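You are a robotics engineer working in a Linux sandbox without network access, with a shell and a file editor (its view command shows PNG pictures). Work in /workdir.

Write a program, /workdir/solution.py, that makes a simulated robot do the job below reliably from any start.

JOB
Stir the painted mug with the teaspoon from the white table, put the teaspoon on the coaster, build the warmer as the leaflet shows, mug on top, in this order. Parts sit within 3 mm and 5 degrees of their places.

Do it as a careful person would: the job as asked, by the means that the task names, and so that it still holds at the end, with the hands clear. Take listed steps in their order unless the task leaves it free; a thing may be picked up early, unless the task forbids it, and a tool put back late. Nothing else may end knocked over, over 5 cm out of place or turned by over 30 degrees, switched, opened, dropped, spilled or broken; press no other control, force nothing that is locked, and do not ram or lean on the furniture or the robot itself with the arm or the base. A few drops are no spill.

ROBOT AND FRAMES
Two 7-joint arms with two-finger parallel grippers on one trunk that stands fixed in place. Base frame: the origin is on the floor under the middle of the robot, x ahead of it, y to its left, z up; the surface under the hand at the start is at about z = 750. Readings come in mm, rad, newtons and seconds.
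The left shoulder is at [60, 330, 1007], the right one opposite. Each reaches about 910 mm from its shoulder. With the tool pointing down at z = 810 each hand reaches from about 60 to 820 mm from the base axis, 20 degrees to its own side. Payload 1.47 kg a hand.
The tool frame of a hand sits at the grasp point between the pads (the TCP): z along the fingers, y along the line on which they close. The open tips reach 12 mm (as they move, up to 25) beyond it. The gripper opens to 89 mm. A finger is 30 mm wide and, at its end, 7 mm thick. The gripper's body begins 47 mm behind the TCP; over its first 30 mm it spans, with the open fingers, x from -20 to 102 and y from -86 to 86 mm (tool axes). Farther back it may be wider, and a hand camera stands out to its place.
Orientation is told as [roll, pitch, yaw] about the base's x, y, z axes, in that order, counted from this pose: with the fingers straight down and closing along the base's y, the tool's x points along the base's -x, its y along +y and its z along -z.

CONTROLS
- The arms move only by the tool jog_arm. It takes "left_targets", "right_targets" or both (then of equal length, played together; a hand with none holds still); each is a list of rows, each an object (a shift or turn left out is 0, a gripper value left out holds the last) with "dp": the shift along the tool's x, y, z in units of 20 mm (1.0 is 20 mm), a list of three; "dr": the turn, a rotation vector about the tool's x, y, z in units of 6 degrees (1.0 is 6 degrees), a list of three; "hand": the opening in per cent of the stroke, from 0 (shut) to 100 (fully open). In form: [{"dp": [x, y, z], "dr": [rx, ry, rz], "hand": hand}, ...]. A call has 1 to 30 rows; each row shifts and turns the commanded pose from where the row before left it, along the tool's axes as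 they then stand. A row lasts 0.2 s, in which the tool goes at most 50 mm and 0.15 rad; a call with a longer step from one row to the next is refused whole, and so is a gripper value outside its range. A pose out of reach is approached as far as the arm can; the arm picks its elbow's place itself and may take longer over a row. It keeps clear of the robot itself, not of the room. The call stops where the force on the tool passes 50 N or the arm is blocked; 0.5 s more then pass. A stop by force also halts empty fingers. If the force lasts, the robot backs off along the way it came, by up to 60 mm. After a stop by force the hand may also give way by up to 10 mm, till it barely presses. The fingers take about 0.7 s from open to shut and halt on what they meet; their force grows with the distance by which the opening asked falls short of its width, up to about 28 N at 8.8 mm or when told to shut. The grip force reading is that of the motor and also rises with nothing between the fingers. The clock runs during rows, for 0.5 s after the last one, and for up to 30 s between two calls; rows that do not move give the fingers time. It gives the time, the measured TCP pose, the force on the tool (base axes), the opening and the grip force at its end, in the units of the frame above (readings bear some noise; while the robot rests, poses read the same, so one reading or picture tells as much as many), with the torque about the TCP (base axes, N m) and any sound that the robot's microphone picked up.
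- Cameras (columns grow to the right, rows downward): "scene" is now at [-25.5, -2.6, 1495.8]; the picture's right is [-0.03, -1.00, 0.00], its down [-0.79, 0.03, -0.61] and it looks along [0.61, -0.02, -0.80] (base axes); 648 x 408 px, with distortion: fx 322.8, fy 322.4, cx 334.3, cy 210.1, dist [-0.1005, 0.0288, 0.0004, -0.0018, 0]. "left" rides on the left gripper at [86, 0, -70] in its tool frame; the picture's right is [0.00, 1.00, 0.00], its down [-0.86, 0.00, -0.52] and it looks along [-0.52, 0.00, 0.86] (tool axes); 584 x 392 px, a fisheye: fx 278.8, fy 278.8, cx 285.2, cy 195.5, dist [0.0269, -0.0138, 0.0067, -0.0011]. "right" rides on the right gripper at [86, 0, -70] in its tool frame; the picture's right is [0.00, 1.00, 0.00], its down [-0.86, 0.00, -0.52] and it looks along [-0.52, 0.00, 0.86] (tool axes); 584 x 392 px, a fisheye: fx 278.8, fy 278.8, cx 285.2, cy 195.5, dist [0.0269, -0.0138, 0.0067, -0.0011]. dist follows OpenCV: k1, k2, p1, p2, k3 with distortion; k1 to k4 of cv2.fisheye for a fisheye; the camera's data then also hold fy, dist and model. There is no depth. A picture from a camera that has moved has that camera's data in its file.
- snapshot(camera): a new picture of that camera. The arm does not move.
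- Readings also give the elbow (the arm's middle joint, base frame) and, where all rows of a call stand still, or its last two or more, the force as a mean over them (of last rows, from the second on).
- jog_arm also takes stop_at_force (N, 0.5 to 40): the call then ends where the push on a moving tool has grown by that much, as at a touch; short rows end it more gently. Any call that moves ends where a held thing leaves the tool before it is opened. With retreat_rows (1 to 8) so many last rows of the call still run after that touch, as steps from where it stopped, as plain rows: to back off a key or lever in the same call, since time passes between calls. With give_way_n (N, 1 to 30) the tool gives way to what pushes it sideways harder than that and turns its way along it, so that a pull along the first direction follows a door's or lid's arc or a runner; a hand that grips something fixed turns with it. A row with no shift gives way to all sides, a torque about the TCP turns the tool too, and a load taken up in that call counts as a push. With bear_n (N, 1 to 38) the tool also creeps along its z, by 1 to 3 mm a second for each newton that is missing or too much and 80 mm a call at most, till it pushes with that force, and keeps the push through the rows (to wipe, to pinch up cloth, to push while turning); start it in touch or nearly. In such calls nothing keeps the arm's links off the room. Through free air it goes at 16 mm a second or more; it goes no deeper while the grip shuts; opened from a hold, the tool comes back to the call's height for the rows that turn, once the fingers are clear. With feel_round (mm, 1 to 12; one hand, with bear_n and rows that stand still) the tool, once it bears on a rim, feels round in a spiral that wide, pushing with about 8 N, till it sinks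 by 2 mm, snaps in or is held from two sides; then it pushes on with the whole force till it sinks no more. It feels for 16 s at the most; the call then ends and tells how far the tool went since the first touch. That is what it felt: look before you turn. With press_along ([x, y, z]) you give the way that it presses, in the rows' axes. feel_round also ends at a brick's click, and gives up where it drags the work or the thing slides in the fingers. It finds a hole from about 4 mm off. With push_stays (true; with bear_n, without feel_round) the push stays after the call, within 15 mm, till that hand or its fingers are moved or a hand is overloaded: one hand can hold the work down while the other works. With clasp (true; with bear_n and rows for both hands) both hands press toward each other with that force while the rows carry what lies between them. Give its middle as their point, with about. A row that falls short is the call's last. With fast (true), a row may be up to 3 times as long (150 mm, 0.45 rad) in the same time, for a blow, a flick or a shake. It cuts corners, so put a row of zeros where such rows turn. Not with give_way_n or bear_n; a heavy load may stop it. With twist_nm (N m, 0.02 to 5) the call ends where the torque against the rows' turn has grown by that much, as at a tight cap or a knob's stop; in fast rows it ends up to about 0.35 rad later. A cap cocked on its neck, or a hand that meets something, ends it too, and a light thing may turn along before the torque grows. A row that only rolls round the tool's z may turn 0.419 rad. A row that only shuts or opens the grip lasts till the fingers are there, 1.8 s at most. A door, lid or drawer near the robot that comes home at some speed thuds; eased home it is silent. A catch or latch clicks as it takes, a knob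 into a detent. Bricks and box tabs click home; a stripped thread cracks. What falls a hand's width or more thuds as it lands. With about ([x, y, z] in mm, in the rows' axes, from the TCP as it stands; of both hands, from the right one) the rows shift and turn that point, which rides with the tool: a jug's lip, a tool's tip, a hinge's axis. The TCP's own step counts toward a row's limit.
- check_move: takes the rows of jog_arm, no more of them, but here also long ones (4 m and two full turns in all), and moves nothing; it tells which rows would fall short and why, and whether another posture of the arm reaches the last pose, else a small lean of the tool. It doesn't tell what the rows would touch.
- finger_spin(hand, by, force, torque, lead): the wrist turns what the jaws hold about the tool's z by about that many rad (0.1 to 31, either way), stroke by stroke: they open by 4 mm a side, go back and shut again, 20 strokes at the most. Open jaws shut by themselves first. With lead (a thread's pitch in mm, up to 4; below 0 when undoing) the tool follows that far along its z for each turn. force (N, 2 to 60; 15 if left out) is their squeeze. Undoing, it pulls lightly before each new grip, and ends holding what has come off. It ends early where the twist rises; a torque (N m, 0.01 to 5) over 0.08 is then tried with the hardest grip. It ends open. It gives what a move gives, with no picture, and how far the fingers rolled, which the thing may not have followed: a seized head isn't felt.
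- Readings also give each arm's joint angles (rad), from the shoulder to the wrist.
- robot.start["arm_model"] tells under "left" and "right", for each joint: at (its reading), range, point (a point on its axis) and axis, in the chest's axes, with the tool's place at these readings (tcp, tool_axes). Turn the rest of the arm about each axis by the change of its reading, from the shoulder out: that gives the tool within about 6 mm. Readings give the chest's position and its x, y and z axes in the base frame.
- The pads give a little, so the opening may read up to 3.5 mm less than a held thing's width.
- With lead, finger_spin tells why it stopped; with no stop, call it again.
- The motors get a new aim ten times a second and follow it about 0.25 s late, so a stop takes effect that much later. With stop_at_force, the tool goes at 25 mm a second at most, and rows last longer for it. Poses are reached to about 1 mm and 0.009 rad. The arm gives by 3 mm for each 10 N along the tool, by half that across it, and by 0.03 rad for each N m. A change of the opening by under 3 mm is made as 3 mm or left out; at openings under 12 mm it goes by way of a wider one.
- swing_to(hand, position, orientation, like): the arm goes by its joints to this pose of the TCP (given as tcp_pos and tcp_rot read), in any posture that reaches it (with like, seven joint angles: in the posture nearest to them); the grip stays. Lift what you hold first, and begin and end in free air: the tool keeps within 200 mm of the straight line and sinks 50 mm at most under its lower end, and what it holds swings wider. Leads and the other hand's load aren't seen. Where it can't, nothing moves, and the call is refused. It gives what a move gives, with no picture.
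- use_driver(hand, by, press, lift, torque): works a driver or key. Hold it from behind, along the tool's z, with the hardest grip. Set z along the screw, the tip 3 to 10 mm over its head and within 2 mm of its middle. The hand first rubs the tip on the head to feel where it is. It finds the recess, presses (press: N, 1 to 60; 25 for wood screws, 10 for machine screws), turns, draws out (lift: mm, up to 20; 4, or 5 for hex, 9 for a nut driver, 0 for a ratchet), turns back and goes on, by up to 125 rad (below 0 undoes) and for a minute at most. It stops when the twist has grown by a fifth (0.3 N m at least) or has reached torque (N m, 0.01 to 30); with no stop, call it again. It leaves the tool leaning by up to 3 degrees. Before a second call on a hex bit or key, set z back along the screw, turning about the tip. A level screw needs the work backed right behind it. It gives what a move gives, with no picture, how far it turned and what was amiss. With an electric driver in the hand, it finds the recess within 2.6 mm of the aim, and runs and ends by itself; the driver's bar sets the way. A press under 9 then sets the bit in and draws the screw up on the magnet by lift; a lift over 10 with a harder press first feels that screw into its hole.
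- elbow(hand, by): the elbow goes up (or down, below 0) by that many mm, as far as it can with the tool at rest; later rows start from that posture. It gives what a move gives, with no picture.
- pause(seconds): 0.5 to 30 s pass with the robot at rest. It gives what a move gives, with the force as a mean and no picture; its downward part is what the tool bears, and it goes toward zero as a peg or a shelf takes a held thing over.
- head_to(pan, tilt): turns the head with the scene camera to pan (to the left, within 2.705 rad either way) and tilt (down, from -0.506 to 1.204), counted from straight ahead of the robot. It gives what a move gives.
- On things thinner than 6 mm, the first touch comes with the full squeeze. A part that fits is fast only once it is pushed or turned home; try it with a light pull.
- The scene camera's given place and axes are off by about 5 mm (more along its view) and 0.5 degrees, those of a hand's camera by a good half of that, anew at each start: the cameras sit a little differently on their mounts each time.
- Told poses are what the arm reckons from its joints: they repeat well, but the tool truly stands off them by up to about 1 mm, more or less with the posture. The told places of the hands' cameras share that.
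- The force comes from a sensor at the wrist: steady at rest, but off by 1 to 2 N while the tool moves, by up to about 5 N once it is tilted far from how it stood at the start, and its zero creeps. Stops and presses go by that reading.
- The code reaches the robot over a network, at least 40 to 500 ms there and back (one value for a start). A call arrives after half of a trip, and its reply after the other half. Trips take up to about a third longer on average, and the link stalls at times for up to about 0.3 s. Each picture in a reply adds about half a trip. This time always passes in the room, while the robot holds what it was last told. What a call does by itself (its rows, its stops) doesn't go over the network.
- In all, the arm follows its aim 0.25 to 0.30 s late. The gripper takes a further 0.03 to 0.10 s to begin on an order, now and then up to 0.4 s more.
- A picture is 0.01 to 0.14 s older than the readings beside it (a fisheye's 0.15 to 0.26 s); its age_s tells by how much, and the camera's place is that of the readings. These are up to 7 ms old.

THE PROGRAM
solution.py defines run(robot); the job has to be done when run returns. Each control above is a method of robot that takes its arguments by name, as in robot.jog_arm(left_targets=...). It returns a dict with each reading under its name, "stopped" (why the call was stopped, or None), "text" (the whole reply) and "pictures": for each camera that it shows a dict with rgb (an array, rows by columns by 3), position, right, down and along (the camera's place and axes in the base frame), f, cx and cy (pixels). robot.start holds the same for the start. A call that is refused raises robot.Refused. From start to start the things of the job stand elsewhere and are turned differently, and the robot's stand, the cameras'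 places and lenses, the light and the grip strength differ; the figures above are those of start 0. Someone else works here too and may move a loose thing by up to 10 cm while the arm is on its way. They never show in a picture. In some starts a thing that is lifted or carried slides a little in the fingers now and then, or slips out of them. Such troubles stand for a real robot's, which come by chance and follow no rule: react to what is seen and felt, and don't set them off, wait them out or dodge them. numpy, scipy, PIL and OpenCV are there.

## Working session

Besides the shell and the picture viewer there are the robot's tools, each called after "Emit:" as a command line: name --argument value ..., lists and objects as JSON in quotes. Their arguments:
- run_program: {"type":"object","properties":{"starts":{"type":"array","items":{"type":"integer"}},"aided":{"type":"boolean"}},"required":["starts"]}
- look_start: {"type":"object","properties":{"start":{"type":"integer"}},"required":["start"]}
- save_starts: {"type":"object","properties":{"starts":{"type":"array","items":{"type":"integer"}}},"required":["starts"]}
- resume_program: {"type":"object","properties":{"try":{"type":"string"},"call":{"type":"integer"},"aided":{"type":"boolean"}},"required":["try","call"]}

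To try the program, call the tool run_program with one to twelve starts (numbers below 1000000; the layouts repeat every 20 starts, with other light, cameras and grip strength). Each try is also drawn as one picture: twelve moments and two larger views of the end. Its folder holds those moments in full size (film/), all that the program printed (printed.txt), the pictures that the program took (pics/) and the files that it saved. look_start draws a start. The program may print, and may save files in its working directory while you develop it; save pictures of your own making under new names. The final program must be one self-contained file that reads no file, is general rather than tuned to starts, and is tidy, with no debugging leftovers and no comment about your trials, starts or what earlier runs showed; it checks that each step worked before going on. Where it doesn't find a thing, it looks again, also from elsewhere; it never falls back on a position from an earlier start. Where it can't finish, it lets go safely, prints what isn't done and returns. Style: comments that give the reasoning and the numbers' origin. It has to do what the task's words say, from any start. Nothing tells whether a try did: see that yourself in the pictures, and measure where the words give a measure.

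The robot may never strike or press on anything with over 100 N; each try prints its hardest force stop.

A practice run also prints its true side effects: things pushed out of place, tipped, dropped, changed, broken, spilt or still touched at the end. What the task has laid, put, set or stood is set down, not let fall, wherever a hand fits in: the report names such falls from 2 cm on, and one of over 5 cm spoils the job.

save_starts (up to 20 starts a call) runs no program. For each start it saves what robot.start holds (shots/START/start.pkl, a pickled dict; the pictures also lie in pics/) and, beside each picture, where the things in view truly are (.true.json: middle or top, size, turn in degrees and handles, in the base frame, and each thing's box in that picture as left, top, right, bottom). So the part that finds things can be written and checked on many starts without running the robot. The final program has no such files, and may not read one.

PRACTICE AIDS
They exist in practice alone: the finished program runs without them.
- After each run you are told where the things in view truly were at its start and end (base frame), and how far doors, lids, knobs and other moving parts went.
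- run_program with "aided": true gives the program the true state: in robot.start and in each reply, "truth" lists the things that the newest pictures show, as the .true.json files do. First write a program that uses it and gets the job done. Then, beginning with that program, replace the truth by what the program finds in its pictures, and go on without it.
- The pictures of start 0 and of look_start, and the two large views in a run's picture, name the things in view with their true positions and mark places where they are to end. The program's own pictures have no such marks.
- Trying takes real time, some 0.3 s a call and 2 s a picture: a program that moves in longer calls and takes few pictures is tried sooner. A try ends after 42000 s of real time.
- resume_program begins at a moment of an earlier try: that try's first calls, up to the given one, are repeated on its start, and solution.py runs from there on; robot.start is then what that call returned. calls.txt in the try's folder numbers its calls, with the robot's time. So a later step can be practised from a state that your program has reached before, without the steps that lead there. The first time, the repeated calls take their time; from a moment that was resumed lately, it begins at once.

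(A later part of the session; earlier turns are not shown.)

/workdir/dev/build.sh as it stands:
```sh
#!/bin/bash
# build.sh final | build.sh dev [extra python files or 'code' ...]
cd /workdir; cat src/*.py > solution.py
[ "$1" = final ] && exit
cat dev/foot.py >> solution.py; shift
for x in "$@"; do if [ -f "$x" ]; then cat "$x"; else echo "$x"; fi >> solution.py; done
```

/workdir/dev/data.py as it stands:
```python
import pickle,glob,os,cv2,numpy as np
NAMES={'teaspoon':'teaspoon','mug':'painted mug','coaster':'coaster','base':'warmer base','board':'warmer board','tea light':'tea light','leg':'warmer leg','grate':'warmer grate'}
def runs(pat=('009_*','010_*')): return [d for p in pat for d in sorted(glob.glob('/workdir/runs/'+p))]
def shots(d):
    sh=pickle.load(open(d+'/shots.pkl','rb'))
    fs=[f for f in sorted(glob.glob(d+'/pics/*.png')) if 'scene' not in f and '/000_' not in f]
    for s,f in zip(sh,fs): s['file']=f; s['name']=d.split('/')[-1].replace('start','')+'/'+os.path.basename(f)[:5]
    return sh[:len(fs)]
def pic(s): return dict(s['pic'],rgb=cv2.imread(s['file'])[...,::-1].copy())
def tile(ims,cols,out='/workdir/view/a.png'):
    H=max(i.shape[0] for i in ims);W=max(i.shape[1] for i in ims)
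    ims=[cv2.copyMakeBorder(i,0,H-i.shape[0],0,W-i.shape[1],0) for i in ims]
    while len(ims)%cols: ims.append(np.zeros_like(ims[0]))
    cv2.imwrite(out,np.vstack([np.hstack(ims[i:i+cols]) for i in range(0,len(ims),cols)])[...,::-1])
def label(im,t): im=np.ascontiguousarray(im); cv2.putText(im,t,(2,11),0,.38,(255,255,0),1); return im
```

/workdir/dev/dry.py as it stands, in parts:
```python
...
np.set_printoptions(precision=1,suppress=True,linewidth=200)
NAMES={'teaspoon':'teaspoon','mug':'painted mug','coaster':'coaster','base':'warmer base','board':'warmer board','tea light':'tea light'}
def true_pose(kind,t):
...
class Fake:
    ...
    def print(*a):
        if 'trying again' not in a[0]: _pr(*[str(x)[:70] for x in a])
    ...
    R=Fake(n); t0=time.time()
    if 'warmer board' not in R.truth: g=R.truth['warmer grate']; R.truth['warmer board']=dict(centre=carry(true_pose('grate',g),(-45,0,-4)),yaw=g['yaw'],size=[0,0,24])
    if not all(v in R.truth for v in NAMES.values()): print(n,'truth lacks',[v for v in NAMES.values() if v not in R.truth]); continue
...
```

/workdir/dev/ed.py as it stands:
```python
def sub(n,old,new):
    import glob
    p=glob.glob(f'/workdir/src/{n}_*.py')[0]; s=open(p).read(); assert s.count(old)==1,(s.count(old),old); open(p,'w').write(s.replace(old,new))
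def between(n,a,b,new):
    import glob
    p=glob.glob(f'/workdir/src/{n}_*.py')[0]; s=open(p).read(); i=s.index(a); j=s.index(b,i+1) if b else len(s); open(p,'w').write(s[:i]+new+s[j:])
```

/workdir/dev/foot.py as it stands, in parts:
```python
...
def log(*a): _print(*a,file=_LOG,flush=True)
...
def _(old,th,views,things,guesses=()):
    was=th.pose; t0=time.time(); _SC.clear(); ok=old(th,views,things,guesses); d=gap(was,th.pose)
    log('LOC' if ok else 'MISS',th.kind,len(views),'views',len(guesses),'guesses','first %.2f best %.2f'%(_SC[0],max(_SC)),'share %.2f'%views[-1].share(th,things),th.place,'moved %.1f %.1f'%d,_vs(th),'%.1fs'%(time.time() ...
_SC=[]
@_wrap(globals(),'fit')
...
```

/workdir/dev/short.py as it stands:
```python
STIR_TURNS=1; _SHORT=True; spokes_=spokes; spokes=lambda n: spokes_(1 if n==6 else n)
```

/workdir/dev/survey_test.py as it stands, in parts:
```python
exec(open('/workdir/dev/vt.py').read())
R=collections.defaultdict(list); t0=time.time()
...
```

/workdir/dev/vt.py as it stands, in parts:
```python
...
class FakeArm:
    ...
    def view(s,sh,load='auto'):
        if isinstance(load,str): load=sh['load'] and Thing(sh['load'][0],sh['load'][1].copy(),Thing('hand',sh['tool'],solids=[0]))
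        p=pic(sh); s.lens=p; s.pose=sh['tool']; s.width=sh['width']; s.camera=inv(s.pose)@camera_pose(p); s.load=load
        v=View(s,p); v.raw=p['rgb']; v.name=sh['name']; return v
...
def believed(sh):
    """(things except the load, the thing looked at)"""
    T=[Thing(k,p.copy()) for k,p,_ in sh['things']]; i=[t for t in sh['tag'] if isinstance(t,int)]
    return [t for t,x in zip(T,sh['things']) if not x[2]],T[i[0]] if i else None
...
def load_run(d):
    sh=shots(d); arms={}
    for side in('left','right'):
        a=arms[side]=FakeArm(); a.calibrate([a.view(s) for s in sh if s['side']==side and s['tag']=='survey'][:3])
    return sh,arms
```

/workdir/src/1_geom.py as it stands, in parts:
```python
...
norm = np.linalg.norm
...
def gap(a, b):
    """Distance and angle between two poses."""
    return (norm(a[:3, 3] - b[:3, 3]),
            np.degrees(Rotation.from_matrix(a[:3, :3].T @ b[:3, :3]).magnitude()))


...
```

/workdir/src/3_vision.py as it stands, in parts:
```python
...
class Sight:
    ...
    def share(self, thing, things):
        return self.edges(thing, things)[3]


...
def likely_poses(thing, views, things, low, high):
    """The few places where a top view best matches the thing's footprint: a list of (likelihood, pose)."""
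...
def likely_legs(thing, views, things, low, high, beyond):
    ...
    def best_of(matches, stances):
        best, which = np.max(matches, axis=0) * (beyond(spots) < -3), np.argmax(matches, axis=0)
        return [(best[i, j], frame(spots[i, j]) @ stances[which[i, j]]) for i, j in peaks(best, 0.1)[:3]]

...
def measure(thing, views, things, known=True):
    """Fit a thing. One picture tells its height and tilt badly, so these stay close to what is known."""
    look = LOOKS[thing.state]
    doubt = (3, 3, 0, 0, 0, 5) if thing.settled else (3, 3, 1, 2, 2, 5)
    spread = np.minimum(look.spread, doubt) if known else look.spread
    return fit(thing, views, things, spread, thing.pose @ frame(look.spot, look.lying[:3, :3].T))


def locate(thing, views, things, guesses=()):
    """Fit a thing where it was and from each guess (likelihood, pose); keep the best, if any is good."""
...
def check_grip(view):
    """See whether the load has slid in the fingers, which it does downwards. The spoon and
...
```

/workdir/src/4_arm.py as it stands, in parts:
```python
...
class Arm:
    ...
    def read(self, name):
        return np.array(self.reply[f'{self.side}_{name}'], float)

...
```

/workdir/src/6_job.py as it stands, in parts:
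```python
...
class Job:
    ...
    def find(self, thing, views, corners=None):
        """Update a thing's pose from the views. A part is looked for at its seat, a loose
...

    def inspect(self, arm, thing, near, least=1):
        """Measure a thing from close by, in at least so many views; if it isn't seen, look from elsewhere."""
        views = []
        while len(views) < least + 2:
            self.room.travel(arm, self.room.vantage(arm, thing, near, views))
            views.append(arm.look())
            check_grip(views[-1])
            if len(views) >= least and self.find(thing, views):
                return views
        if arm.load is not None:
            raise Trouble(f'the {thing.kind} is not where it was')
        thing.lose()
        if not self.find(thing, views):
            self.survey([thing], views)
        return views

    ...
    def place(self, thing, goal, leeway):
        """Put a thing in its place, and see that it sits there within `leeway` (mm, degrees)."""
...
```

```bash
cd /workdir && sed -i 's/for i, j in peaks(best, 0.1)\[:3\]/for i, j in peaks(best, 0.18)[:3]/' src/3_vision.py; for s in 119 121 122 123 124 125; do dev/M 020 $s | awk '/INJECT grate/{p=1} /PUT grate/{p=0} p' | grep  'grate\|heard\|base' | cut -c1-150 | head -12; done; cat > /tmp/m5.py <<'E'
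exec(open('/workdir/dev/vt.py').read())
sh,arms=load_run('/workdir/runs/020_start122')
ims=[];last=None
for s in sh:
    B=[t['centre'] for t in s['truth'] if t['name']=='warmer base']
    if B and (last is None or norm(np.subtract(B[0],last))>3): print(s['n'],s['tag'],B); last=B[0]
    L=[t for t in s['truth'] if t['name']=='warmer grate' and t['tilt']>10]
    if L and len(ims)<3:
        print(s['n'],L[0]); ims.append(label(cv2.resize(arms[s['side']].view(s).raw,None,fx=.66,fy=.66,interpolation=cv2.INTER_AREA),str(s['n'])))
tile(ims,3)
E
python3 /tmp/m5.py
```

```text
INJECT grate 12
PRINT the grate slipped out of the fingers; trying again
MISS grate 0.12 share 0.97 [507.8 40.4 761.1] moved 0.0 0.0 ERR [-100.9 -14.9 -36.1] tilt 11/75 dyaw 15.5
MISS grate 0.21 share 0.95 [507.8 40.4 761.1] moved 0.0 0.0 ERR [-100.9 -14.9 -36.1] tilt 11/75 dyaw 15.5
MISS grate 0.21 share 0.96 [507.8 40.4 761.1] moved 0.0 0.0 ERR [-100.9 -14.9 -36.1] tilt 11/75 dyaw 15.5
MISS grate 0.21 share 0.96 [507.8 40.4 761.1] moved 0.0 0.0 ERR [-100.9 -14.9 -36.1] tilt 11/75 dyaw 15.5
MISS grate 0.42 share 0.95 [507.8 40.4 761.1] moved 0.0 0.0 ERR [-100.9 -14.9 -36.1] tilt 11/75 dyaw 15.5
MISS grate 0.40 share 0.86 [507.8 40.4 761.1] moved 0.0 0.0 ERR [-100.9 -14.9 -36.1] tilt 11/75 dyaw 15.5
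PRINT the grate is nowhere to be seen; trying again
MISS grate 0.27 share 0.95 [507.8 40.4 761.1] moved 0.0 0.0 ERR [-100.9 -14.9 -36.1] tilt 11/75 dyaw 15.5
MISS grate 0.25 share 0.97 [507.8 40.4 761.1] moved 0.0 0.0 ERR [-100.9 -14.9 -36.1] tilt 11/75 dyaw 15.5
MISS grate 0.25 share 0.96 [507.8 40.4 761.1] moved 0.0 0.0 ERR [-100.9 -14.9 -36.1] tilt 11/75 dyaw 15.5
INJECT grate 5
 468 l 9 [667.8 126.1 915.8] h -8 t 16 w 6.5 heard: thud
PRINT the grate slipped out of the fingers; trying again
LOC grate 0.60 share 0.62 [690.1 145. 763.4] moved 79.2 176.9 err [0.8 1. 0.1] tilt 13/13 dyaw -0.6
PLAN grate base right -5 36
LOC grate 0.56 share 1.00 [690.4 144.8 762.9] moved 0.6 1.0 err [1.3 0.8 -0.3] tilt 13/13 dyaw -0.2
LOC grate 0.66 share 0.80 [690.1 144.1 762.6] moved 0.9 1.6 err [0.8 -0.1 -0.7] tilt 14/13 dyaw -0.2
HELD grate 3.0
grip grate 0.76 0.75 [0. 0. 0.] 0.0 err [0.5 0.1 -0.3] tilt 24/23 dyaw -0.1
LOC base 0.96 share 0.31 [668.8 -96.2 748.9] moved 1.0 0.1 err [0.8 0.8 -1.1] tilt 0/0 dyaw -0.3
grip grate 0.78 0.78 [0. 0. -0.] 0.0 err [1.2 0.1 0.1] tilt 0/1 dyaw -0.2
5 survey [[519.0, -23.0, 759.0]]
144 ['inspect', 5, 'place'] [[472.0, -62.0, 759.0]]
487 {'name': 'warmer grate', 'centre': [609.0, 57.0, 806.0], 'size': [110.0, 110.0, 19.0], 'yaw': -111.0, 'tilt': 75, 'foot_top_z': [750.0, 861.0]}
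490 {'name': 'warmer grate', 'centre': [609.0, 57.0, 806.0], 'size': [110.0, 110.0, 19.0], 'yaw': -111.0, 'tilt': 75, 'foot_top_z': [750.0, 861.0]}
493 {'name': 'warmer grate', 'centre': [609.0, 57.0, 806.0], 'size': [110.0, 110.0, 19.0], 'yaw': -111.0, 'tilt': 75, 'foot_top_z': [750.0, 861.0]}
```

View /workdir/view/a.png

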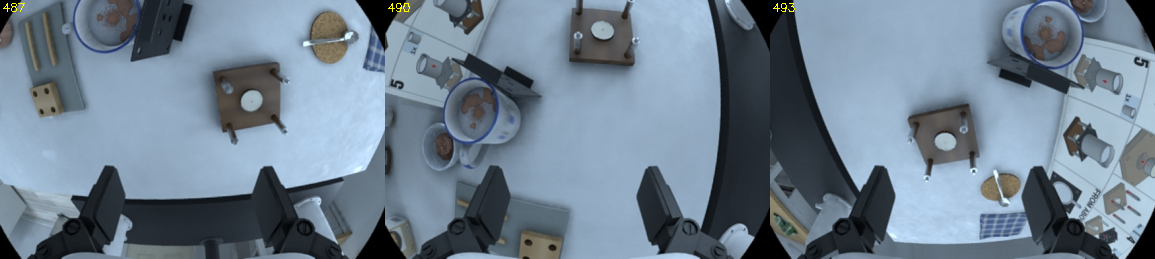

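```bash
cd /workdir && cat > /tmp/e.py <<'E'
exec(open('dev/ed.py').read())
sub(6,"""    def inspect(self, arm""","""    def watch_mug(self, view):
        \"\"\"The mug is tall enough to be run into if someone moves it, so it is checked in passing.\"\"\"
        mug, was = self.mug, self.mug.pose
        if mug.parent is None and not mug.lost and view.share(mug, self.things) > 0.7:
            if locate(mug, [view], self.things):
                mug.pose = was
            else:
                self.find(mug, [view])

    def inspect(self, arm""")
sub(6,"""            check_grip(views[-1])
""","""            check_grip(views[-1])
            self.watch_mug(views[-1])
""")
E
python3 /tmp/e.py; cat > /tmp/m7.py <<'E'
exec(open('/workdir/dev/vt.py').read())
S=[]
for d in runs(['016_*','020_*']):
    sh,arms=load_run(d)
    for s in sh[:70]:
        if s['tag']=='survey' or 'last_look' in s['tag']: continue
        T,th=believed(s); m=[t for t in T if t.kind=='mug']
        if not m or m[0].place[2]>780: continue
        m=m[0]; v=arms[s['side']].view(s); was=m.pose
        if v.share(m,T)>.7:
            S.append(measure(m,[v],T)); m.pose=was
            if S[-1]<.38:
                ok=locate(m,[v],T,likely_poses(m,[v],T,m.place[:2]-220,m.place[:2]+220)); print(s['name'],'%.2f'%S[-1],ok,np.round(gap(was,m.pose)))
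print(len(S),np.percentile(S,[0,1,10,50]))
E
timeout 570 python3 /tmp/m7.py
```

```text
020_125/393_r 0.34 False [0. 0.]
020_126/1003_ 0.02 False [0. 0.]
020_126/1010_ 0.06 False [0. 0.]
020_126/104_r 0.01 False [0. 0.]
020_126/135_r 0.01 False [0. 0.]
020_126/139_r 0.04 False [0. 0.]
020_126/222_r 0.09 False [0. 0.]
020_126/226_r 0.09 False [0. 0.]
020_126/230_r 0.03 False [0. 0.]
020_126/236_r 0.02 False [0. 0.]
020_126/260_r 0.03 False [0. 0.]
020_126/264_r 0.10 False [0. 0.]
020_126/278_r 0.03 False [0. 0.]
020_126/306_l 0.03 False [0. 0.]
020_126/365_r 0.14 False [0. 0.]
020_126/371_r 0.00 False [0. 0.]
277 [0.   0.01 0.57 0.79]
```

```bash
cd /workdir && sed -i "s|sorted(glob.glob(d+'/pics/\*.png'))|sorted(glob.glob(d+'/pics/*.png'),key=lambda f:int(os.path.basename(f).split('_')[0]))|" dev/data.py && python3 - <<'E'
s=open('/workdir/dev/foot.py').read()
s=s.replace("d=gap(was,th.pose)\n    log('LOC'","d=gap(was,th.pose)\n    if ok and sys._getframe(2).f_code.co_name=='watch_mug': return ok\n    log('LOC'")
open('/workdir/dev/foot.py','w').write(s)
E
dev/build.sh dev dev/short.py && python3 -m pyflakes solution.py 2>&1 | head; timeout 300 python3 dev/dry.py 7 2>&1 | tail -3
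```

```text
python3.13: No module named pyflakes
7 sim 478 cpu 16 tea10 tea10 mug10 mug10 mug10 mug10 E10 coa10 coa5 tea10 lig10 lig10 bas10 bas7 lig10 mug8 leg10 leg7 bas8 bas1 leg7 leg10 leg6 bas7 bas3 leg10 mug7 leg10 leg7 bas6 bas3 leg7 leg10 leg6 mug9 bas5 bas3 mug10 mug8 leg7 gra10 gra7 bas3 mug7 gra9 mug10 mug10 mug10 gra9 gra3 mug10
```

Emit:
run_program --starts '[127,128,129,130,131,132,133,134,135,136,137,138]' --aided true

```text
start 127: the program ran to its end; ended at 564 s after 326 calls; force stops 0; side effects: none; picture: runs/021_start127/film.png
truly, at the start (base frame, mm): teaspoon middle [428.0, -227.0, 757.0], turned 62.0 degrees; painted mug middle [595.0, -20.0, 801.0], turned 149.0 degrees; coaster middle [628.0, -381.0, 753.0], turned -41.0 degrees; warmer base middle [651.0, -210.0, 759.0], turned -156.0 degrees; warmer leg middle [542.0, 197.0, 793.0], turned -90.0 degrees; warmer leg middle [582.0, 197.0, 793.0], turned -90.0 degrees; warmer leg middle [542.0, 161.0, 793.0], turned -90.0 degrees; warmer leg middle [582.0, 161.0, 793.0], turned -90.0 degrees; tea light middle [531.0, 87.0, 767.0], turned -91.0 degrees; warmer grate middle [675.0, 155.0, 775.0], turned -90.0 degrees; kitchen scale tare button middle [572.0, 440.0, 769.0], slid to -0.0 (shut 0.0, open 2.0); kitchen scale middle [655.0, 500.0, 759.0], turned -87.0 degrees
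truly, at the end (base frame, mm): teaspoon middle [626.0, -377.0, 763.0], turned -61.0 degrees; painted mug middle [642.0, -194.0, 870.0], turned 115.0 degrees; coaster middle [629.0, -381.0, 753.0], turned -42.0 degrees; warmer base middle [652.0, -210.0, 759.0], turned -156.0 degrees; warmer leg middle [674.0, -153.0, 789.0], turned -21.0 degrees; warmer leg middle [595.0, -188.0, 789.0], turned -171.0 degrees; warmer leg middle [708.0, -232.0, 789.0], turned 129.0 degrees; warmer leg middle [630.0, -267.0, 789.0], turned 129.0 degrees; tea light middle [652.0, -210.0, 765.0], turned 38.0 degrees; warmer grate middle [651.0, -209.0, 825.0], turned -156.0 degrees; kitchen scale tare button middle [572.0, 440.0, 769.0], slid to -0.0 (shut 0.0, open 2.0); napkin middle [661.0, -577.0, 752.0], its own corners [[589.0, -491.0, 751.0], [586.0, -503.0, 752.0], [594.0, -500.0, 753.0], [596.0, -500.0, 755.0]], 27% lying open; kitchen scale middle [655.0, 500.0, 759.0], turned -87.0 degrees
truly, parts that move: kitchen scale tare button slides from 0 (shut) to 2 (open) mm: -0 at the start, -0 to -0 on the way, -0 at the end; syrup bottle flip lid turns from 0 (shut) to 150 (open) degrees: -0 at the start, -0 to -0 on the way, -0 at the end
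the mug does not sit right; trying again

start 128: the program ran to its end; ended at 512 s after 291 calls; force stops 0; side effects: none; picture: runs/021_start128/film.png
truly, at the start (base frame, mm): teaspoon middle [378.0, -43.0, 757.0], turned 53.0 degrees; painted mug middle [632.0, 148.0, 801.0], turned -40.0 degrees; coaster middle [575.0, -235.0, 753.0], turned 53.0 degrees; warmer base middle [599.0, -38.0, 759.0], turned -89.0 degrees; warmer leg middle [542.0, 347.0, 793.0], turned -90.0 degrees; warmer leg middle [582.0, 347.0, 793.0], turned -90.0 degrees; warmer leg middle [542.0, 311.0, 793.0], turned -90.0 degrees; warmer leg middle [582.0, 311.0, 793.0], turned -90.0 degrees; tea light middle [537.0, 261.0, 769.0], turned -101.0 degrees; warmer grate middle [675.0, 305.0, 775.0], turned -90.0 degrees
truly, at the end (base frame, mm): teaspoon middle [574.0, -230.0, 762.0], turned -75.0 degrees; painted mug middle [618.0, -35.0, 870.0], turned 1.0 degrees; coaster middle [576.0, -235.0, 753.0], turned 53.0 degrees; warmer base middle [599.0, -37.0, 759.0], turned -89.0 degrees; warmer leg middle [643.0, -79.0, 789.0], turned -14.0 degrees; warmer leg middle [557.0, -81.0, 789.0], turned -57.0 degrees; warmer leg middle [555.0, 5.0, 789.0], turned -58.0 degrees; tea light middle [599.0, -37.0, 765.0], turned 97.0 degrees; warmer grate middle [599.0, -37.0, 825.0], turned -89.0 degrees; kitchen scale tare button middle [572.0, 590.0, 769.0], slid to -0.0 (shut 0.0, open 2.0); kitchen scale middle [655.0, 650.0, 759.0], turned -87.0 degrees
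truly, parts that move: kitchen scale tare button slides from 0 (shut) to 2 (open) mm: -0 at the start, -0 to -0 on the way, -0 at the end; syrup bottle flip lid turns from 0 (shut) to 150 (open) degrees: -0 at the start, -0 to -0 on the way, -0 at the end

start 129: the program ran to its end; ended at 455 s after 292 calls; force stops 0; side effects: none; picture: runs/021_start129/film.png
truly, at the start (base frame, mm): teaspoon middle [403.0, -201.0, 757.0], turned 103.0 degrees; painted mug middle [568.0, -61.0, 801.0], turned 164.0 degrees; coaster middle [578.0, -456.0, 753.0], turned 78.0 degrees; warmer base middle [562.0, -254.0, 759.0], turned 37.0 degrees; warmer leg middle [492.0, 147.0, 793.0], turned -90.0 degrees; warmer leg middle [532.0, 147.0, 793.0], turned -90.0 degrees; warmer leg middle [492.0, 111.0, 793.0], turned -90.0 degrees; warmer leg middle [532.0, 111.0, 793.0], turned -90.0 degrees; tea light middle [514.0, 69.0, 769.0], turned -90.0 degrees; warmer grate middle [625.0, 105.0, 775.0], turned -90.0 degrees; warmer board middle [580.0, 105.0, 762.0], turned -90.0 degrees; lid middle [685.0, 225.0, 849.0], turned -75.0 degrees
truly, at the end (base frame, mm): teaspoon middle [575.0, -453.0, 763.0], turned -76.0 degrees; painted mug middle [573.0, -268.0, 870.0], turned -53.0 degrees; coaster middle [577.0, -456.0, 753.0], turned 78.0 degrees; warmer base middle [562.0, -254.0, 759.0], turned 37.0 degrees; warmer leg middle [571.0, -194.0, 789.0], turned -7.0 degrees; warmer leg middle [502.0, -246.0, 789.0], turned -7.0 degrees; warmer leg middle [622.0, -263.0, 789.0], turned -37.0 degrees; warmer leg middle [554.0, -315.0, 789.0], turned 67.0 degrees; tea light middle [563.0, -254.0, 765.0], turned -53.0 degrees; warmer grate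 middle [562.0, -253.0, 825.0], turned -143.0 degrees; napkin middle [611.0, -627.0, 752.0], its own corners [[539.0, -541.0, 751.0], [536.0, -553.0, 752.0], [544.0, -550.0, 753.0], [546.0, -550.0, 755.0]], 27% lying open; kitchen scale tare button middle [522.0, 390.0, 769.0], slid to -0.0 (shut 0.0, open 2.0); kitchen scale middle [605.0, 450.0, 759.0], turned -87.0 degrees
truly, parts that move: kitchen scale tare button slides from 0 (shut) to 2 (open) mm: -0 at the start, -0 to -0 on the way, -0 at the end; syrup bottle flip lid turns from 0 (shut) to 150 (open) degrees: -0 at the start, -0 to -0 on the way, -0 at the end

start 130: the program ran to its end; ended at 616 s after 357 calls; force stops 0; side effects: none; picture: runs/021_start130/film.png
truly, at the start (base frame, mm): teaspoon middle [401.0, -254.0, 757.0], turned -94.0 degrees; painted mug middle [572.0, -81.0, 801.0], turned -16.0 degrees; coaster middle [601.0, -459.0, 753.0], turned -3.0 degrees; warmer base middle [660.0, -266.0, 759.0], turned -98.0 degrees; warmer leg middle [542.0, 147.0, 793.0], turned -90.0 degrees; warmer leg middle [582.0, 147.0, 793.0], turned -90.0 degrees; warmer leg middle [542.0, 111.0, 793.0], turned -90.0 degrees; warmer leg middle [582.0, 111.0, 793.0], turned -90.0 degrees; tea light middle [564.0, 69.0, 769.0], turned -90.0 degrees; warmer grate middle [675.0, 105.0, 775.0], turned -90.0 degrees
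truly, at the end (base frame, mm): teaspoon middle [610.0, -453.0, 763.0], turned -52.0 degrees; painted mug middle [662.0, -246.0, 870.0], turned 82.0 degrees; coaster middle [605.0, -462.0, 753.0], turned -6.0 degrees; warmer base middle [659.0, -265.0, 759.0], turned -98.0 degrees; warmer leg middle [696.0, -314.0, 789.0], turned -113.0 degrees; warmer leg middle [611.0, -302.0, 789.0], turned -16.0 degrees; warmer leg middle [708.0, -229.0, 789.0], turned 127.0 degrees; warmer leg middle [623.0, -216.0, 789.0], turned -62.0 degrees; tea light middle [658.0, -266.0, 765.0], turned 126.0 degrees; warmer grate middle [661.0, -264.0, 825.0], turned 172.0 degrees; napkin middle [661.0, -626.0, 752.0], its own corners [[589.0, -541.0, 751.0], [586.0, -553.0, 752.0], [594.0, -550.0, 753.0], [596.0, -549.0, 755.0]], 27% lying open; kitchen scale tare button middle [572.0, 391.0, 769.0], slid to -0.0 (shut 0.0, open 2.0)
truly, parts that move: kitchen scale tare button slides from 0 (shut) to 2 (open) mm: -0 at the start, -0 to -0 on the way, -0 at the end; syrup bottle flip lid turns from 0 (shut) to 150 (open) degrees: -0 at the start, -0 to -0 on the way, -0 at the end
the teaspoon seems to have been moved; trying again
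the teaspoon does not sit right; trying again

start 131: the program ran to its end; ended at 610 s after 311 calls; force stops 0; side effects: none; picture: runs/021_start131/film.png
truly, at the start (base frame, mm): teaspoon middle [640.0, -106.0, 757.0], turned -179.0 degrees; painted mug middle [675.0, 134.0, 801.0], turned -72.0 degrees; coaster middle [594.0, -228.0, 753.0], turned 162.0 degrees; warmer base middle [645.0, -15.0, 759.0], turned -90.0 degrees; warmer leg middle [592.0, 347.0, 793.0], turned -90.0 degrees; warmer leg middle [632.0, 347.0, 793.0], turned -90.0 degrees; warmer leg middle [592.0, 311.0, 793.0], turned -90.0 degrees; warmer leg middle [632.0, 311.0, 793.0], turned -90.0 degrees; tea light middle [591.0, 239.0, 767.0], turned -13.0 degrees; warmer grate middle [725.0, 305.0, 775.0], turned -90.0 degrees
truly, at the end (base frame, mm): teaspoon middle [589.0, -231.0, 762.0], turned 29.0 degrees; painted mug middle [664.0, -13.0, 870.0], turned 1.0 degrees; coaster middle [595.0, -229.0, 753.0], turned 162.0 degrees; warmer base middle [645.0, -14.0, 759.0], turned -89.0 degrees; warmer leg middle [688.0, 30.0, 789.0], turned -33.0 degrees; warmer leg middle [602.0, 28.0, 789.0], turned 121.0 degrees; warmer leg middle [689.0, -56.0, 789.0], turned -133.0 degrees; warmer leg middle [603.0, -58.0, 789.0], turned 146.0 degrees; tea light middle [645.0, -15.0, 765.0], turned 91.0 degrees; warmer grate middle [646.0, -15.0, 825.0], turned -89.0 degrees; kitchen scale tare button middle [622.0, 591.0, 769.0], slid to -0.0 (shut 0.0, open 2.0); kitchen scale middle [705.0, 650.0, 759.0], turned -87.0 degrees
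truly, parts that move: kitchen scale tare button slides from 0 (shut) to 2 (open) mm: -0 at the start, -0 to -0 on the way, -0 at the end; syrup bottle flip lid turns from 0 (shut) to 150 (open) degrees: -0 at the start, -0 to -0 on the way, -0 at the end
the leg slipped out of the fingers; trying again

start 132: the program ran to its end; ended at 941 s after 544 calls; force stops 0; side effects: none; picture: runs/021_start132/film.png
truly, at the start (base frame, mm): teaspoon middle [463.0, 116.0, 757.0], turned -64.0 degrees; painted mug middle [601.0, 96.0, 801.0], turned -150.0 degrees; coaster middle [566.0, -240.0, 753.0], turned 108.0 degrees; warmer base middle [633.0, -70.0, 759.0], turned -89.0 degrees; warmer leg middle [542.0, 297.0, 793.0], turned -90.0 degrees; warmer leg middle [582.0, 297.0, 793.0], turned -90.0 degrees; warmer leg middle [542.0, 261.0, 793.0], turned -90.0 degrees; warmer leg middle [582.0, 261.0, 793.0], turned -90.0 degrees; tea light middle [564.0, 219.0, 769.0], turned -90.0 degrees; warmer grate middle [675.0, 255.0, 775.0], turned -90.0 degrees
truly, at the end (base frame, mm): teaspoon middle [567.0, -235.0, 763.0], turned -90.0 degrees; painted mug middle [616.0, -76.0, 870.0], turned -176.0 degrees; coaster middle [568.0, -240.0, 753.0], turned 108.0 degrees; warmer base middle [635.0, -74.0, 759.0], turned -87.0 degrees; warmer leg middle [681.0, -115.0, 789.0], turned -25.0 degrees; warmer leg middle [595.0, -120.0, 789.0], turned -38.0 degrees; warmer leg middle [676.0, -28.0, 789.0], turned -117.0 degrees; warmer leg middle [589.0, -33.0, 789.0], turned -105.0 degrees; tea light middle [634.0, -74.0, 765.0], turned 123.0 degrees; warmer grate middle [634.0, -74.0, 825.0], turned -86.0 degrees; kitchen scale tare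 button middle [572.0, 540.0, 769.0], slid to -0.0 (shut 0.0, open 2.0); kitchen scale middle [655.0, 600.0, 759.0], turned -87.0 degrees; napkin middle [661.0, -477.0, 752.0], its own corners [[589.0, -391.0, 751.0], [586.0, -403.0, 752.0], [594.0, -400.0, 753.0], [596.0, -400.0, 755.0]], 27% lying open
truly, parts that move: kitchen scale tare button slides from 0 (shut) to 2 (open) mm: -0 at the start, -0 to -0 on the way, -0 at the end; syrup bottle flip lid turns from 0 (shut) to 150 (open) degrees: -0 at the start, -0 to -0 on the way, -0 at the end
the leg does not sit right; trying again
the leg does not sit right; trying again
the leg seems to have been moved; trying again

start 133: the program ran to its end; ended at 529 s after 330 calls; force stops 0; side effects: none; picture: runs/021_start133/film.png
truly, at the start (base frame, mm): teaspoon middle [458.0, -211.0, 757.0], turned 170.0 degrees; painted mug middle [476.0, 27.0, 801.0], turned -116.0 degrees; coaster middle [597.0, -355.0, 753.0], turned 13.0 degrees; warmer base middle [698.0, -155.0, 759.0], turned -54.0 degrees; warmer leg middle [592.0, 147.0, 793.0], turned -90.0 degrees; warmer leg middle [632.0, 147.0, 793.0], turned -90.0 degrees; warmer leg middle [592.0, 111.0, 793.0], turned -90.0 degrees; warmer leg middle [632.0, 111.0, 793.0], turned -90.0 degrees; tea light middle [628.0, 51.0, 769.0], turned -15.0 degrees; warmer grate middle [725.0, 105.0, 775.0], turned -90.0 degrees
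truly, at the end (base frame, mm): teaspoon middle [598.0, -352.0, 763.0], turned -90.0 degrees; painted mug middle [710.0, -166.0, 870.0], turned -54.0 degrees; coaster middle [599.0, -355.0, 753.0], turned 13.0 degrees; warmer base middle [698.0, -155.0, 759.0], turned -54.0 degrees; warmer leg middle [707.0, -94.0, 789.0], turned -114.0 degrees; warmer leg middle [638.0, -145.0, 789.0], turned -54.0 degrees; warmer leg middle [758.0, -164.0, 789.0], turned 142.0 degrees; warmer leg middle [688.0, -215.0, 789.0], turned 152.0 degrees; tea light middle [698.0, -154.0, 765.0], turned -143.0 degrees; warmer grate middle [698.0, -154.0, 825.0], turned -144.0 degrees
truly, parts that move: kitchen scale tare button slides from 0 (shut) to 2 (open) mm: -0 at the start, -0 to -0 on the way, -0 at the end; syrup bottle flip lid turns from 0 (shut) to 150 (open) degrees: -0 at the start, -0 to -0 on the way, -0 at the end
the leg slipped out of the fingers; trying again

start 134: the program ran to its end; ended at 587 s after 305 calls; force stops 0; side effects: none; picture: runs/021_start134/film.png
truly, at the start (base frame, mm): teaspoon middle [576.0, 53.0, 757.0], turned 86.0 degrees; painted mug middle [721.0, 30.0, 801.0], turned -69.0 degrees; coaster middle [739.0, -344.0, 753.0], turned -114.0 degrees; warmer base middle [668.0, -158.0, 759.0], turned 5.0 degrees; warmer leg middle [618.0, 248.0, 793.0], turned -91.0 degrees; warmer leg middle [658.0, 247.0, 793.0], turned -91.0 degrees; warmer leg middle [617.0, 212.0, 793.0], turned -91.0 degrees; warmer leg middle [657.0, 211.0, 793.0], turned -91.0 degrees; tea light middle [639.0, 170.0, 769.0], turned -91.0 degrees; warmer grate middle [750.0, 204.0, 775.0], turned -91.0 degrees
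truly, at the end (base frame, mm): teaspoon middle [741.0, -339.0, 763.0], turned -61.0 degrees; painted mug middle [651.0, -158.0, 870.0], turned -174.0 degrees; coaster middle [742.0, -343.0, 753.0], turned -114.0 degrees; warmer base middle [668.0, -158.0, 759.0], turned 6.0 degrees; warmer leg middle [716.0, -197.0, 789.0], turned -54.0 degrees; warmer leg middle [630.0, -205.0, 789.0], turned -9.0 degrees; warmer leg middle [707.0, -112.0, 789.0], turned -39.0 degrees; warmer leg middle [622.0, -120.0, 789.0], turned 156.0 degrees; tea light middle [667.0, -158.0, 765.0], turned 138.0 degrees; warmer grate middle [670.0, -158.0, 825.0], turned -84.0 degrees
truly, parts that move: kitchen scale tare button slides from 0 (shut) to 2 (open) mm: -0 at the start, -0 to -0 on the way, -0 at the end; syrup bottle flip lid turns from 0 (shut) to 150 (open) degrees: -0 at the start, -0 to -0 on the way, -0 at the end

start 135: the program ran to its end; ended at 927 s after 590 calls; force stops 0; side effects: none; picture: runs/021_start135/film.png
truly, at the start (base frame, mm): teaspoon middle [637.0, -176.0, 757.0], turned 13.0 degrees; painted mug middle [545.0, 91.0, 801.0], turned 8.0 degrees; coaster middle [627.0, -309.0, 753.0], turned 161.0 degrees; warmer base middle [647.0, -43.0, 759.0], turned -75.0 degrees; warmer leg middle [542.0, 297.0, 793.0], turned -90.0 degrees; warmer leg middle [582.0, 297.0, 793.0], turned -90.0 degrees; warmer leg middle [542.0, 261.0, 793.0], turned -90.0 degrees; warmer leg middle [582.0, 261.0, 793.0], turned -90.0 degrees; tea light middle [533.0, 223.0, 769.0], turned -90.0 degrees; warmer grate middle [675.0, 255.0, 775.0], turned -90.0 degrees
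truly, at the end (base frame, mm): teaspoon middle [626.0, -304.0, 762.0], turned -89.0 degrees; painted mug middle [642.0, -26.0, 870.0], turned 104.0 degrees; coaster middle [625.0, -309.0, 753.0], turned 162.0 degrees; warmer base middle [646.0, -45.0, 759.0], turned -75.0 degrees; warmer leg middle [699.0, -75.0, 789.0], turned -30.0 degrees; warmer leg middle [677.0, 9.0, 789.0], turned 17.0 degrees; warmer leg middle [616.0, -98.0, 789.0], turned 37.0 degrees; warmer leg middle [594.0, -14.0, 789.0], turned -114.0 degrees; tea light middle [648.0, -45.0, 765.0], turned 145.0 degrees; warmer grate middle [647.0, -44.0, 825.0], turned -165.0 degrees; kitchen scale tare button middle [572.0, 540.0, 769.0], slid to -0.0 (shut 0.0, open 2.0); kitchen scale middle [655.0, 600.0, 759.0], turned -87.0 degrees
truly, parts that move: kitchen scale tare button slides from 0 (shut) to 2 (open) mm: -0 at the start, -0 to -0 on the way, -0 at the end; syrup bottle flip lid turns from 0 (shut) to 150 (open) degrees: -0 at the start, -0 to -0 on the way, -0 at the end
the teaspoon seems to have been moved; trying again
the teaspoon slipped out of the fingers; trying again
the leg slipped out of the fingers; trying again
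no hand had the reach and the room for the leg; trying again
the leg slipped out of the fingers; trying again
the grate slipped out of the fingers; trying again
the mug does not sit right; trying again
the mug does not sit right; trying again

start 136: the program ran to its end; ended at 561 s after 363 calls; force stops 1, the hardest at 50 N; side effects: none; picture: runs/021_start136/film.png
truly, at the start (base frame, mm): teaspoon middle [489.0, 76.0, 757.0], turned -95.0 degrees; painted mug middle [547.0, 358.0, 801.0], turned 34.0 degrees; coaster middle [609.0, -325.0, 753.0], turned -62.0 degrees; warmer base middle [600.0, -98.0, 759.0], turned 93.0 degrees; warmer leg middle [542.0, 247.0, 793.0], turned -90.0 degrees; warmer leg middle [582.0, 247.0, 793.0], turned -90.0 degrees; warmer leg middle [542.0, 211.0, 793.0], turned -90.0 degrees; warmer leg middle [582.0, 211.0, 793.0], turned -90.0 degrees; tea light middle [564.0, 169.0, 769.0], turned -90.0 degrees; warmer grate middle [675.0, 205.0, 775.0], turned -90.0 degrees
truly, at the end (base frame, mm): teaspoon middle [606.0, -316.0, 762.0], turned -78.0 degrees; painted mug middle [603.0, -115.0, 870.0], turned -88.0 degrees; coaster middle [612.0, -324.0, 753.0], turned -62.0 degrees; warmer base middle [600.0, -98.0, 759.0], turned 93.0 degrees; warmer leg middle [645.0, -139.0, 789.0], turned 124.0 degrees; warmer leg middle [560.0, -143.0, 789.0], turned 140.0 degrees; warmer leg middle [555.0, -57.0, 789.0], turned 6.0 degrees; tea light middle [600.0, -97.0, 765.0], turned 94.0 degrees; warmer grate middle [601.0, -98.0, 825.0], turned -177.0 degrees; kitchen scale middle [655.0, 550.0, 759.0], turned -87.0 degrees; napkin middle [661.0, -527.0, 752.0], its own corners [[589.0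, -441.0, 751.0], [586.0, -453.0, 752.0], [594.0, -450.0, 753.0], [596.0, -450.0, 755.0]], 27% lying open
truly, parts that move: kitchen scale tare button slides from 0 (shut) to 2 (open) mm: -0 at the start, -0 to -0 on the way, -0 at the end; syrup bottle flip lid turns from 0 (shut) to 150 (open) degrees: -0 at the start, -0 to -0 on the way, -0 at the end
the teaspoon seems to have been moved; trying again
the leg slipped out of the fingers; trying again

start 137: the program ran to its end; ended at 533 s after 292 calls; force stops 0; side effects: none; picture: runs/021_start137/film.png
truly, at the start (base frame, mm): teaspoon middle [456.0, -193.0, 757.0], turned -165.0 degrees; painted mug middle [692.0, 32.0, 801.0], turned -61.0 degrees; coaster middle [487.0, 51.0, 753.0], turned -69.0 degrees; warmer base middle [677.0, -161.0, 759.0], turned -120.0 degrees; warmer leg middle [592.0, 247.0, 793.0], turned -90.0 degrees; warmer leg middle [632.0, 247.0, 793.0], turned -90.0 degrees; warmer leg middle [592.0, 211.0, 793.0], turned -90.0 degrees; warmer leg middle [632.0, 211.0, 793.0], turned -90.0 degrees; tea light middle [629.0, 139.0, 767.0], turned -116.0 degrees; warmer grate middle [725.0, 205.0, 775.0], turned -90.0 degrees
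truly, at the end (base frame, mm): teaspoon middle [490.0, 47.0, 762.0], turned 105.0 degrees; painted mug middle [693.0, -170.0, 870.0], turned -31.0 degrees; coaster middle [490.0, 52.0, 753.0], turned -69.0 degrees; warmer base middle [677.0, -161.0, 759.0], turned -121.0 degrees; warmer leg middle [692.0, -220.0, 789.0], turned -90.0 degrees; warmer leg middle [618.0, -177.0, 789.0], turned -31.0 degrees; warmer leg middle [736.0, -146.0, 789.0], turned -135.0 degrees; warmer leg middle [662.0, -102.0, 789.0], turned 165.0 degrees; tea light middle [676.0, -162.0, 765.0], turned -127.0 degrees; warmer grate middle [678.0, -162.0, 825.0], turned -121.0 degrees; kitchen scale tare button middle [622.0, 490.0, 769.0], slid to -0.0 (shut 0.0, open 2.0)
truly, parts that move: kitchen scale tare button slides from 0 (shut) to 2 (open) mm: -0 at the start, -0 to -0 on the way, -0 at the end; syrup bottle flip lid turns from 0 (shut) to 150 (open) degrees: -0 at the start, -0 to -0 on the way, -0 at the end

start 138: the program ran to its end; ended at 500 s after 316 calls; force stops 0; side effects: none; picture: runs/021_start138/film.png
truly, at the start (base frame, mm): teaspoon middle [347.0, -8.0, 757.0], turned 88.0 degrees; painted mug middle [552.0, 152.0, 801.0], turned -92.0 degrees; coaster middle [482.0, -237.0, 753.0], turned -96.0 degrees; warmer base middle [516.0, 2.0, 759.0], turned -92.0 degrees; warmer leg middle [492.0, 347.0, 793.0], turned -90.0 degrees; warmer leg middle [532.0, 347.0, 793.0], turned -90.0 degrees; warmer leg middle [492.0, 311.0, 793.0], turned -90.0 degrees; warmer leg middle [532.0, 311.0, 793.0], turned -90.0 degrees; tea light middle [467.0, 264.0, 767.0], turned -44.0 degrees; warmer grate middle [625.0, 305.0, 775.0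], turned -90.0 degrees; warmer board middle [580.0, 305.0, 762.0], turned -90.0 degrees
truly, at the end (base frame, mm): teaspoon middle [479.0, -240.0, 763.0], turned 0.0 degrees; painted mug middle [516.0, -14.0, 870.0], turned -92.0 degrees; coaster middle [482.0, -238.0, 753.0], turned -96.0 degrees; warmer base middle [517.0, 2.0, 759.0], turned -92.0 degrees; warmer leg middle [558.0, -42.0, 789.0], turned 15.0 degrees; warmer leg middle [472.0, -39.0, 789.0], turned 13.0 degrees; warmer leg middle [475.0, 46.0, 789.0], turned 118.0 degrees; tea light middle [518.0, 1.0, 765.0], turned 30.0 degrees; warmer grate middle [516.0, 3.0, 825.0], turned 178.0 degrees; kitchen scale tare button middle [522.0, 590.0, 769.0], slid to -0.0 (shut 0.0, open 2.0); kitchen scale middle [605.0, 650.0, 759.0], turned -87.0 degrees; lid middle [685.0, 425.0, 849.0], turned -75.0 degrees; napkin middle [611.0, -427.0, 752.0], its own corners [[539.0, -341.0, 751.0], [536.0, -353.0, 752.0], [544.0, -350.0, 753.0], [546.0, -350.0, 755.0]], 27% lying open
truly, parts that move: kitchen scale tare button slides from 0 (shut) to 2 (open) mm: -0 at the start, -0 to -0 on the way, -0 at the end; syrup bottle flip lid turns from 0 (shut) to 150 (open) degrees: -0 at the start, -0 to -0 on the way, -0 at the end
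```

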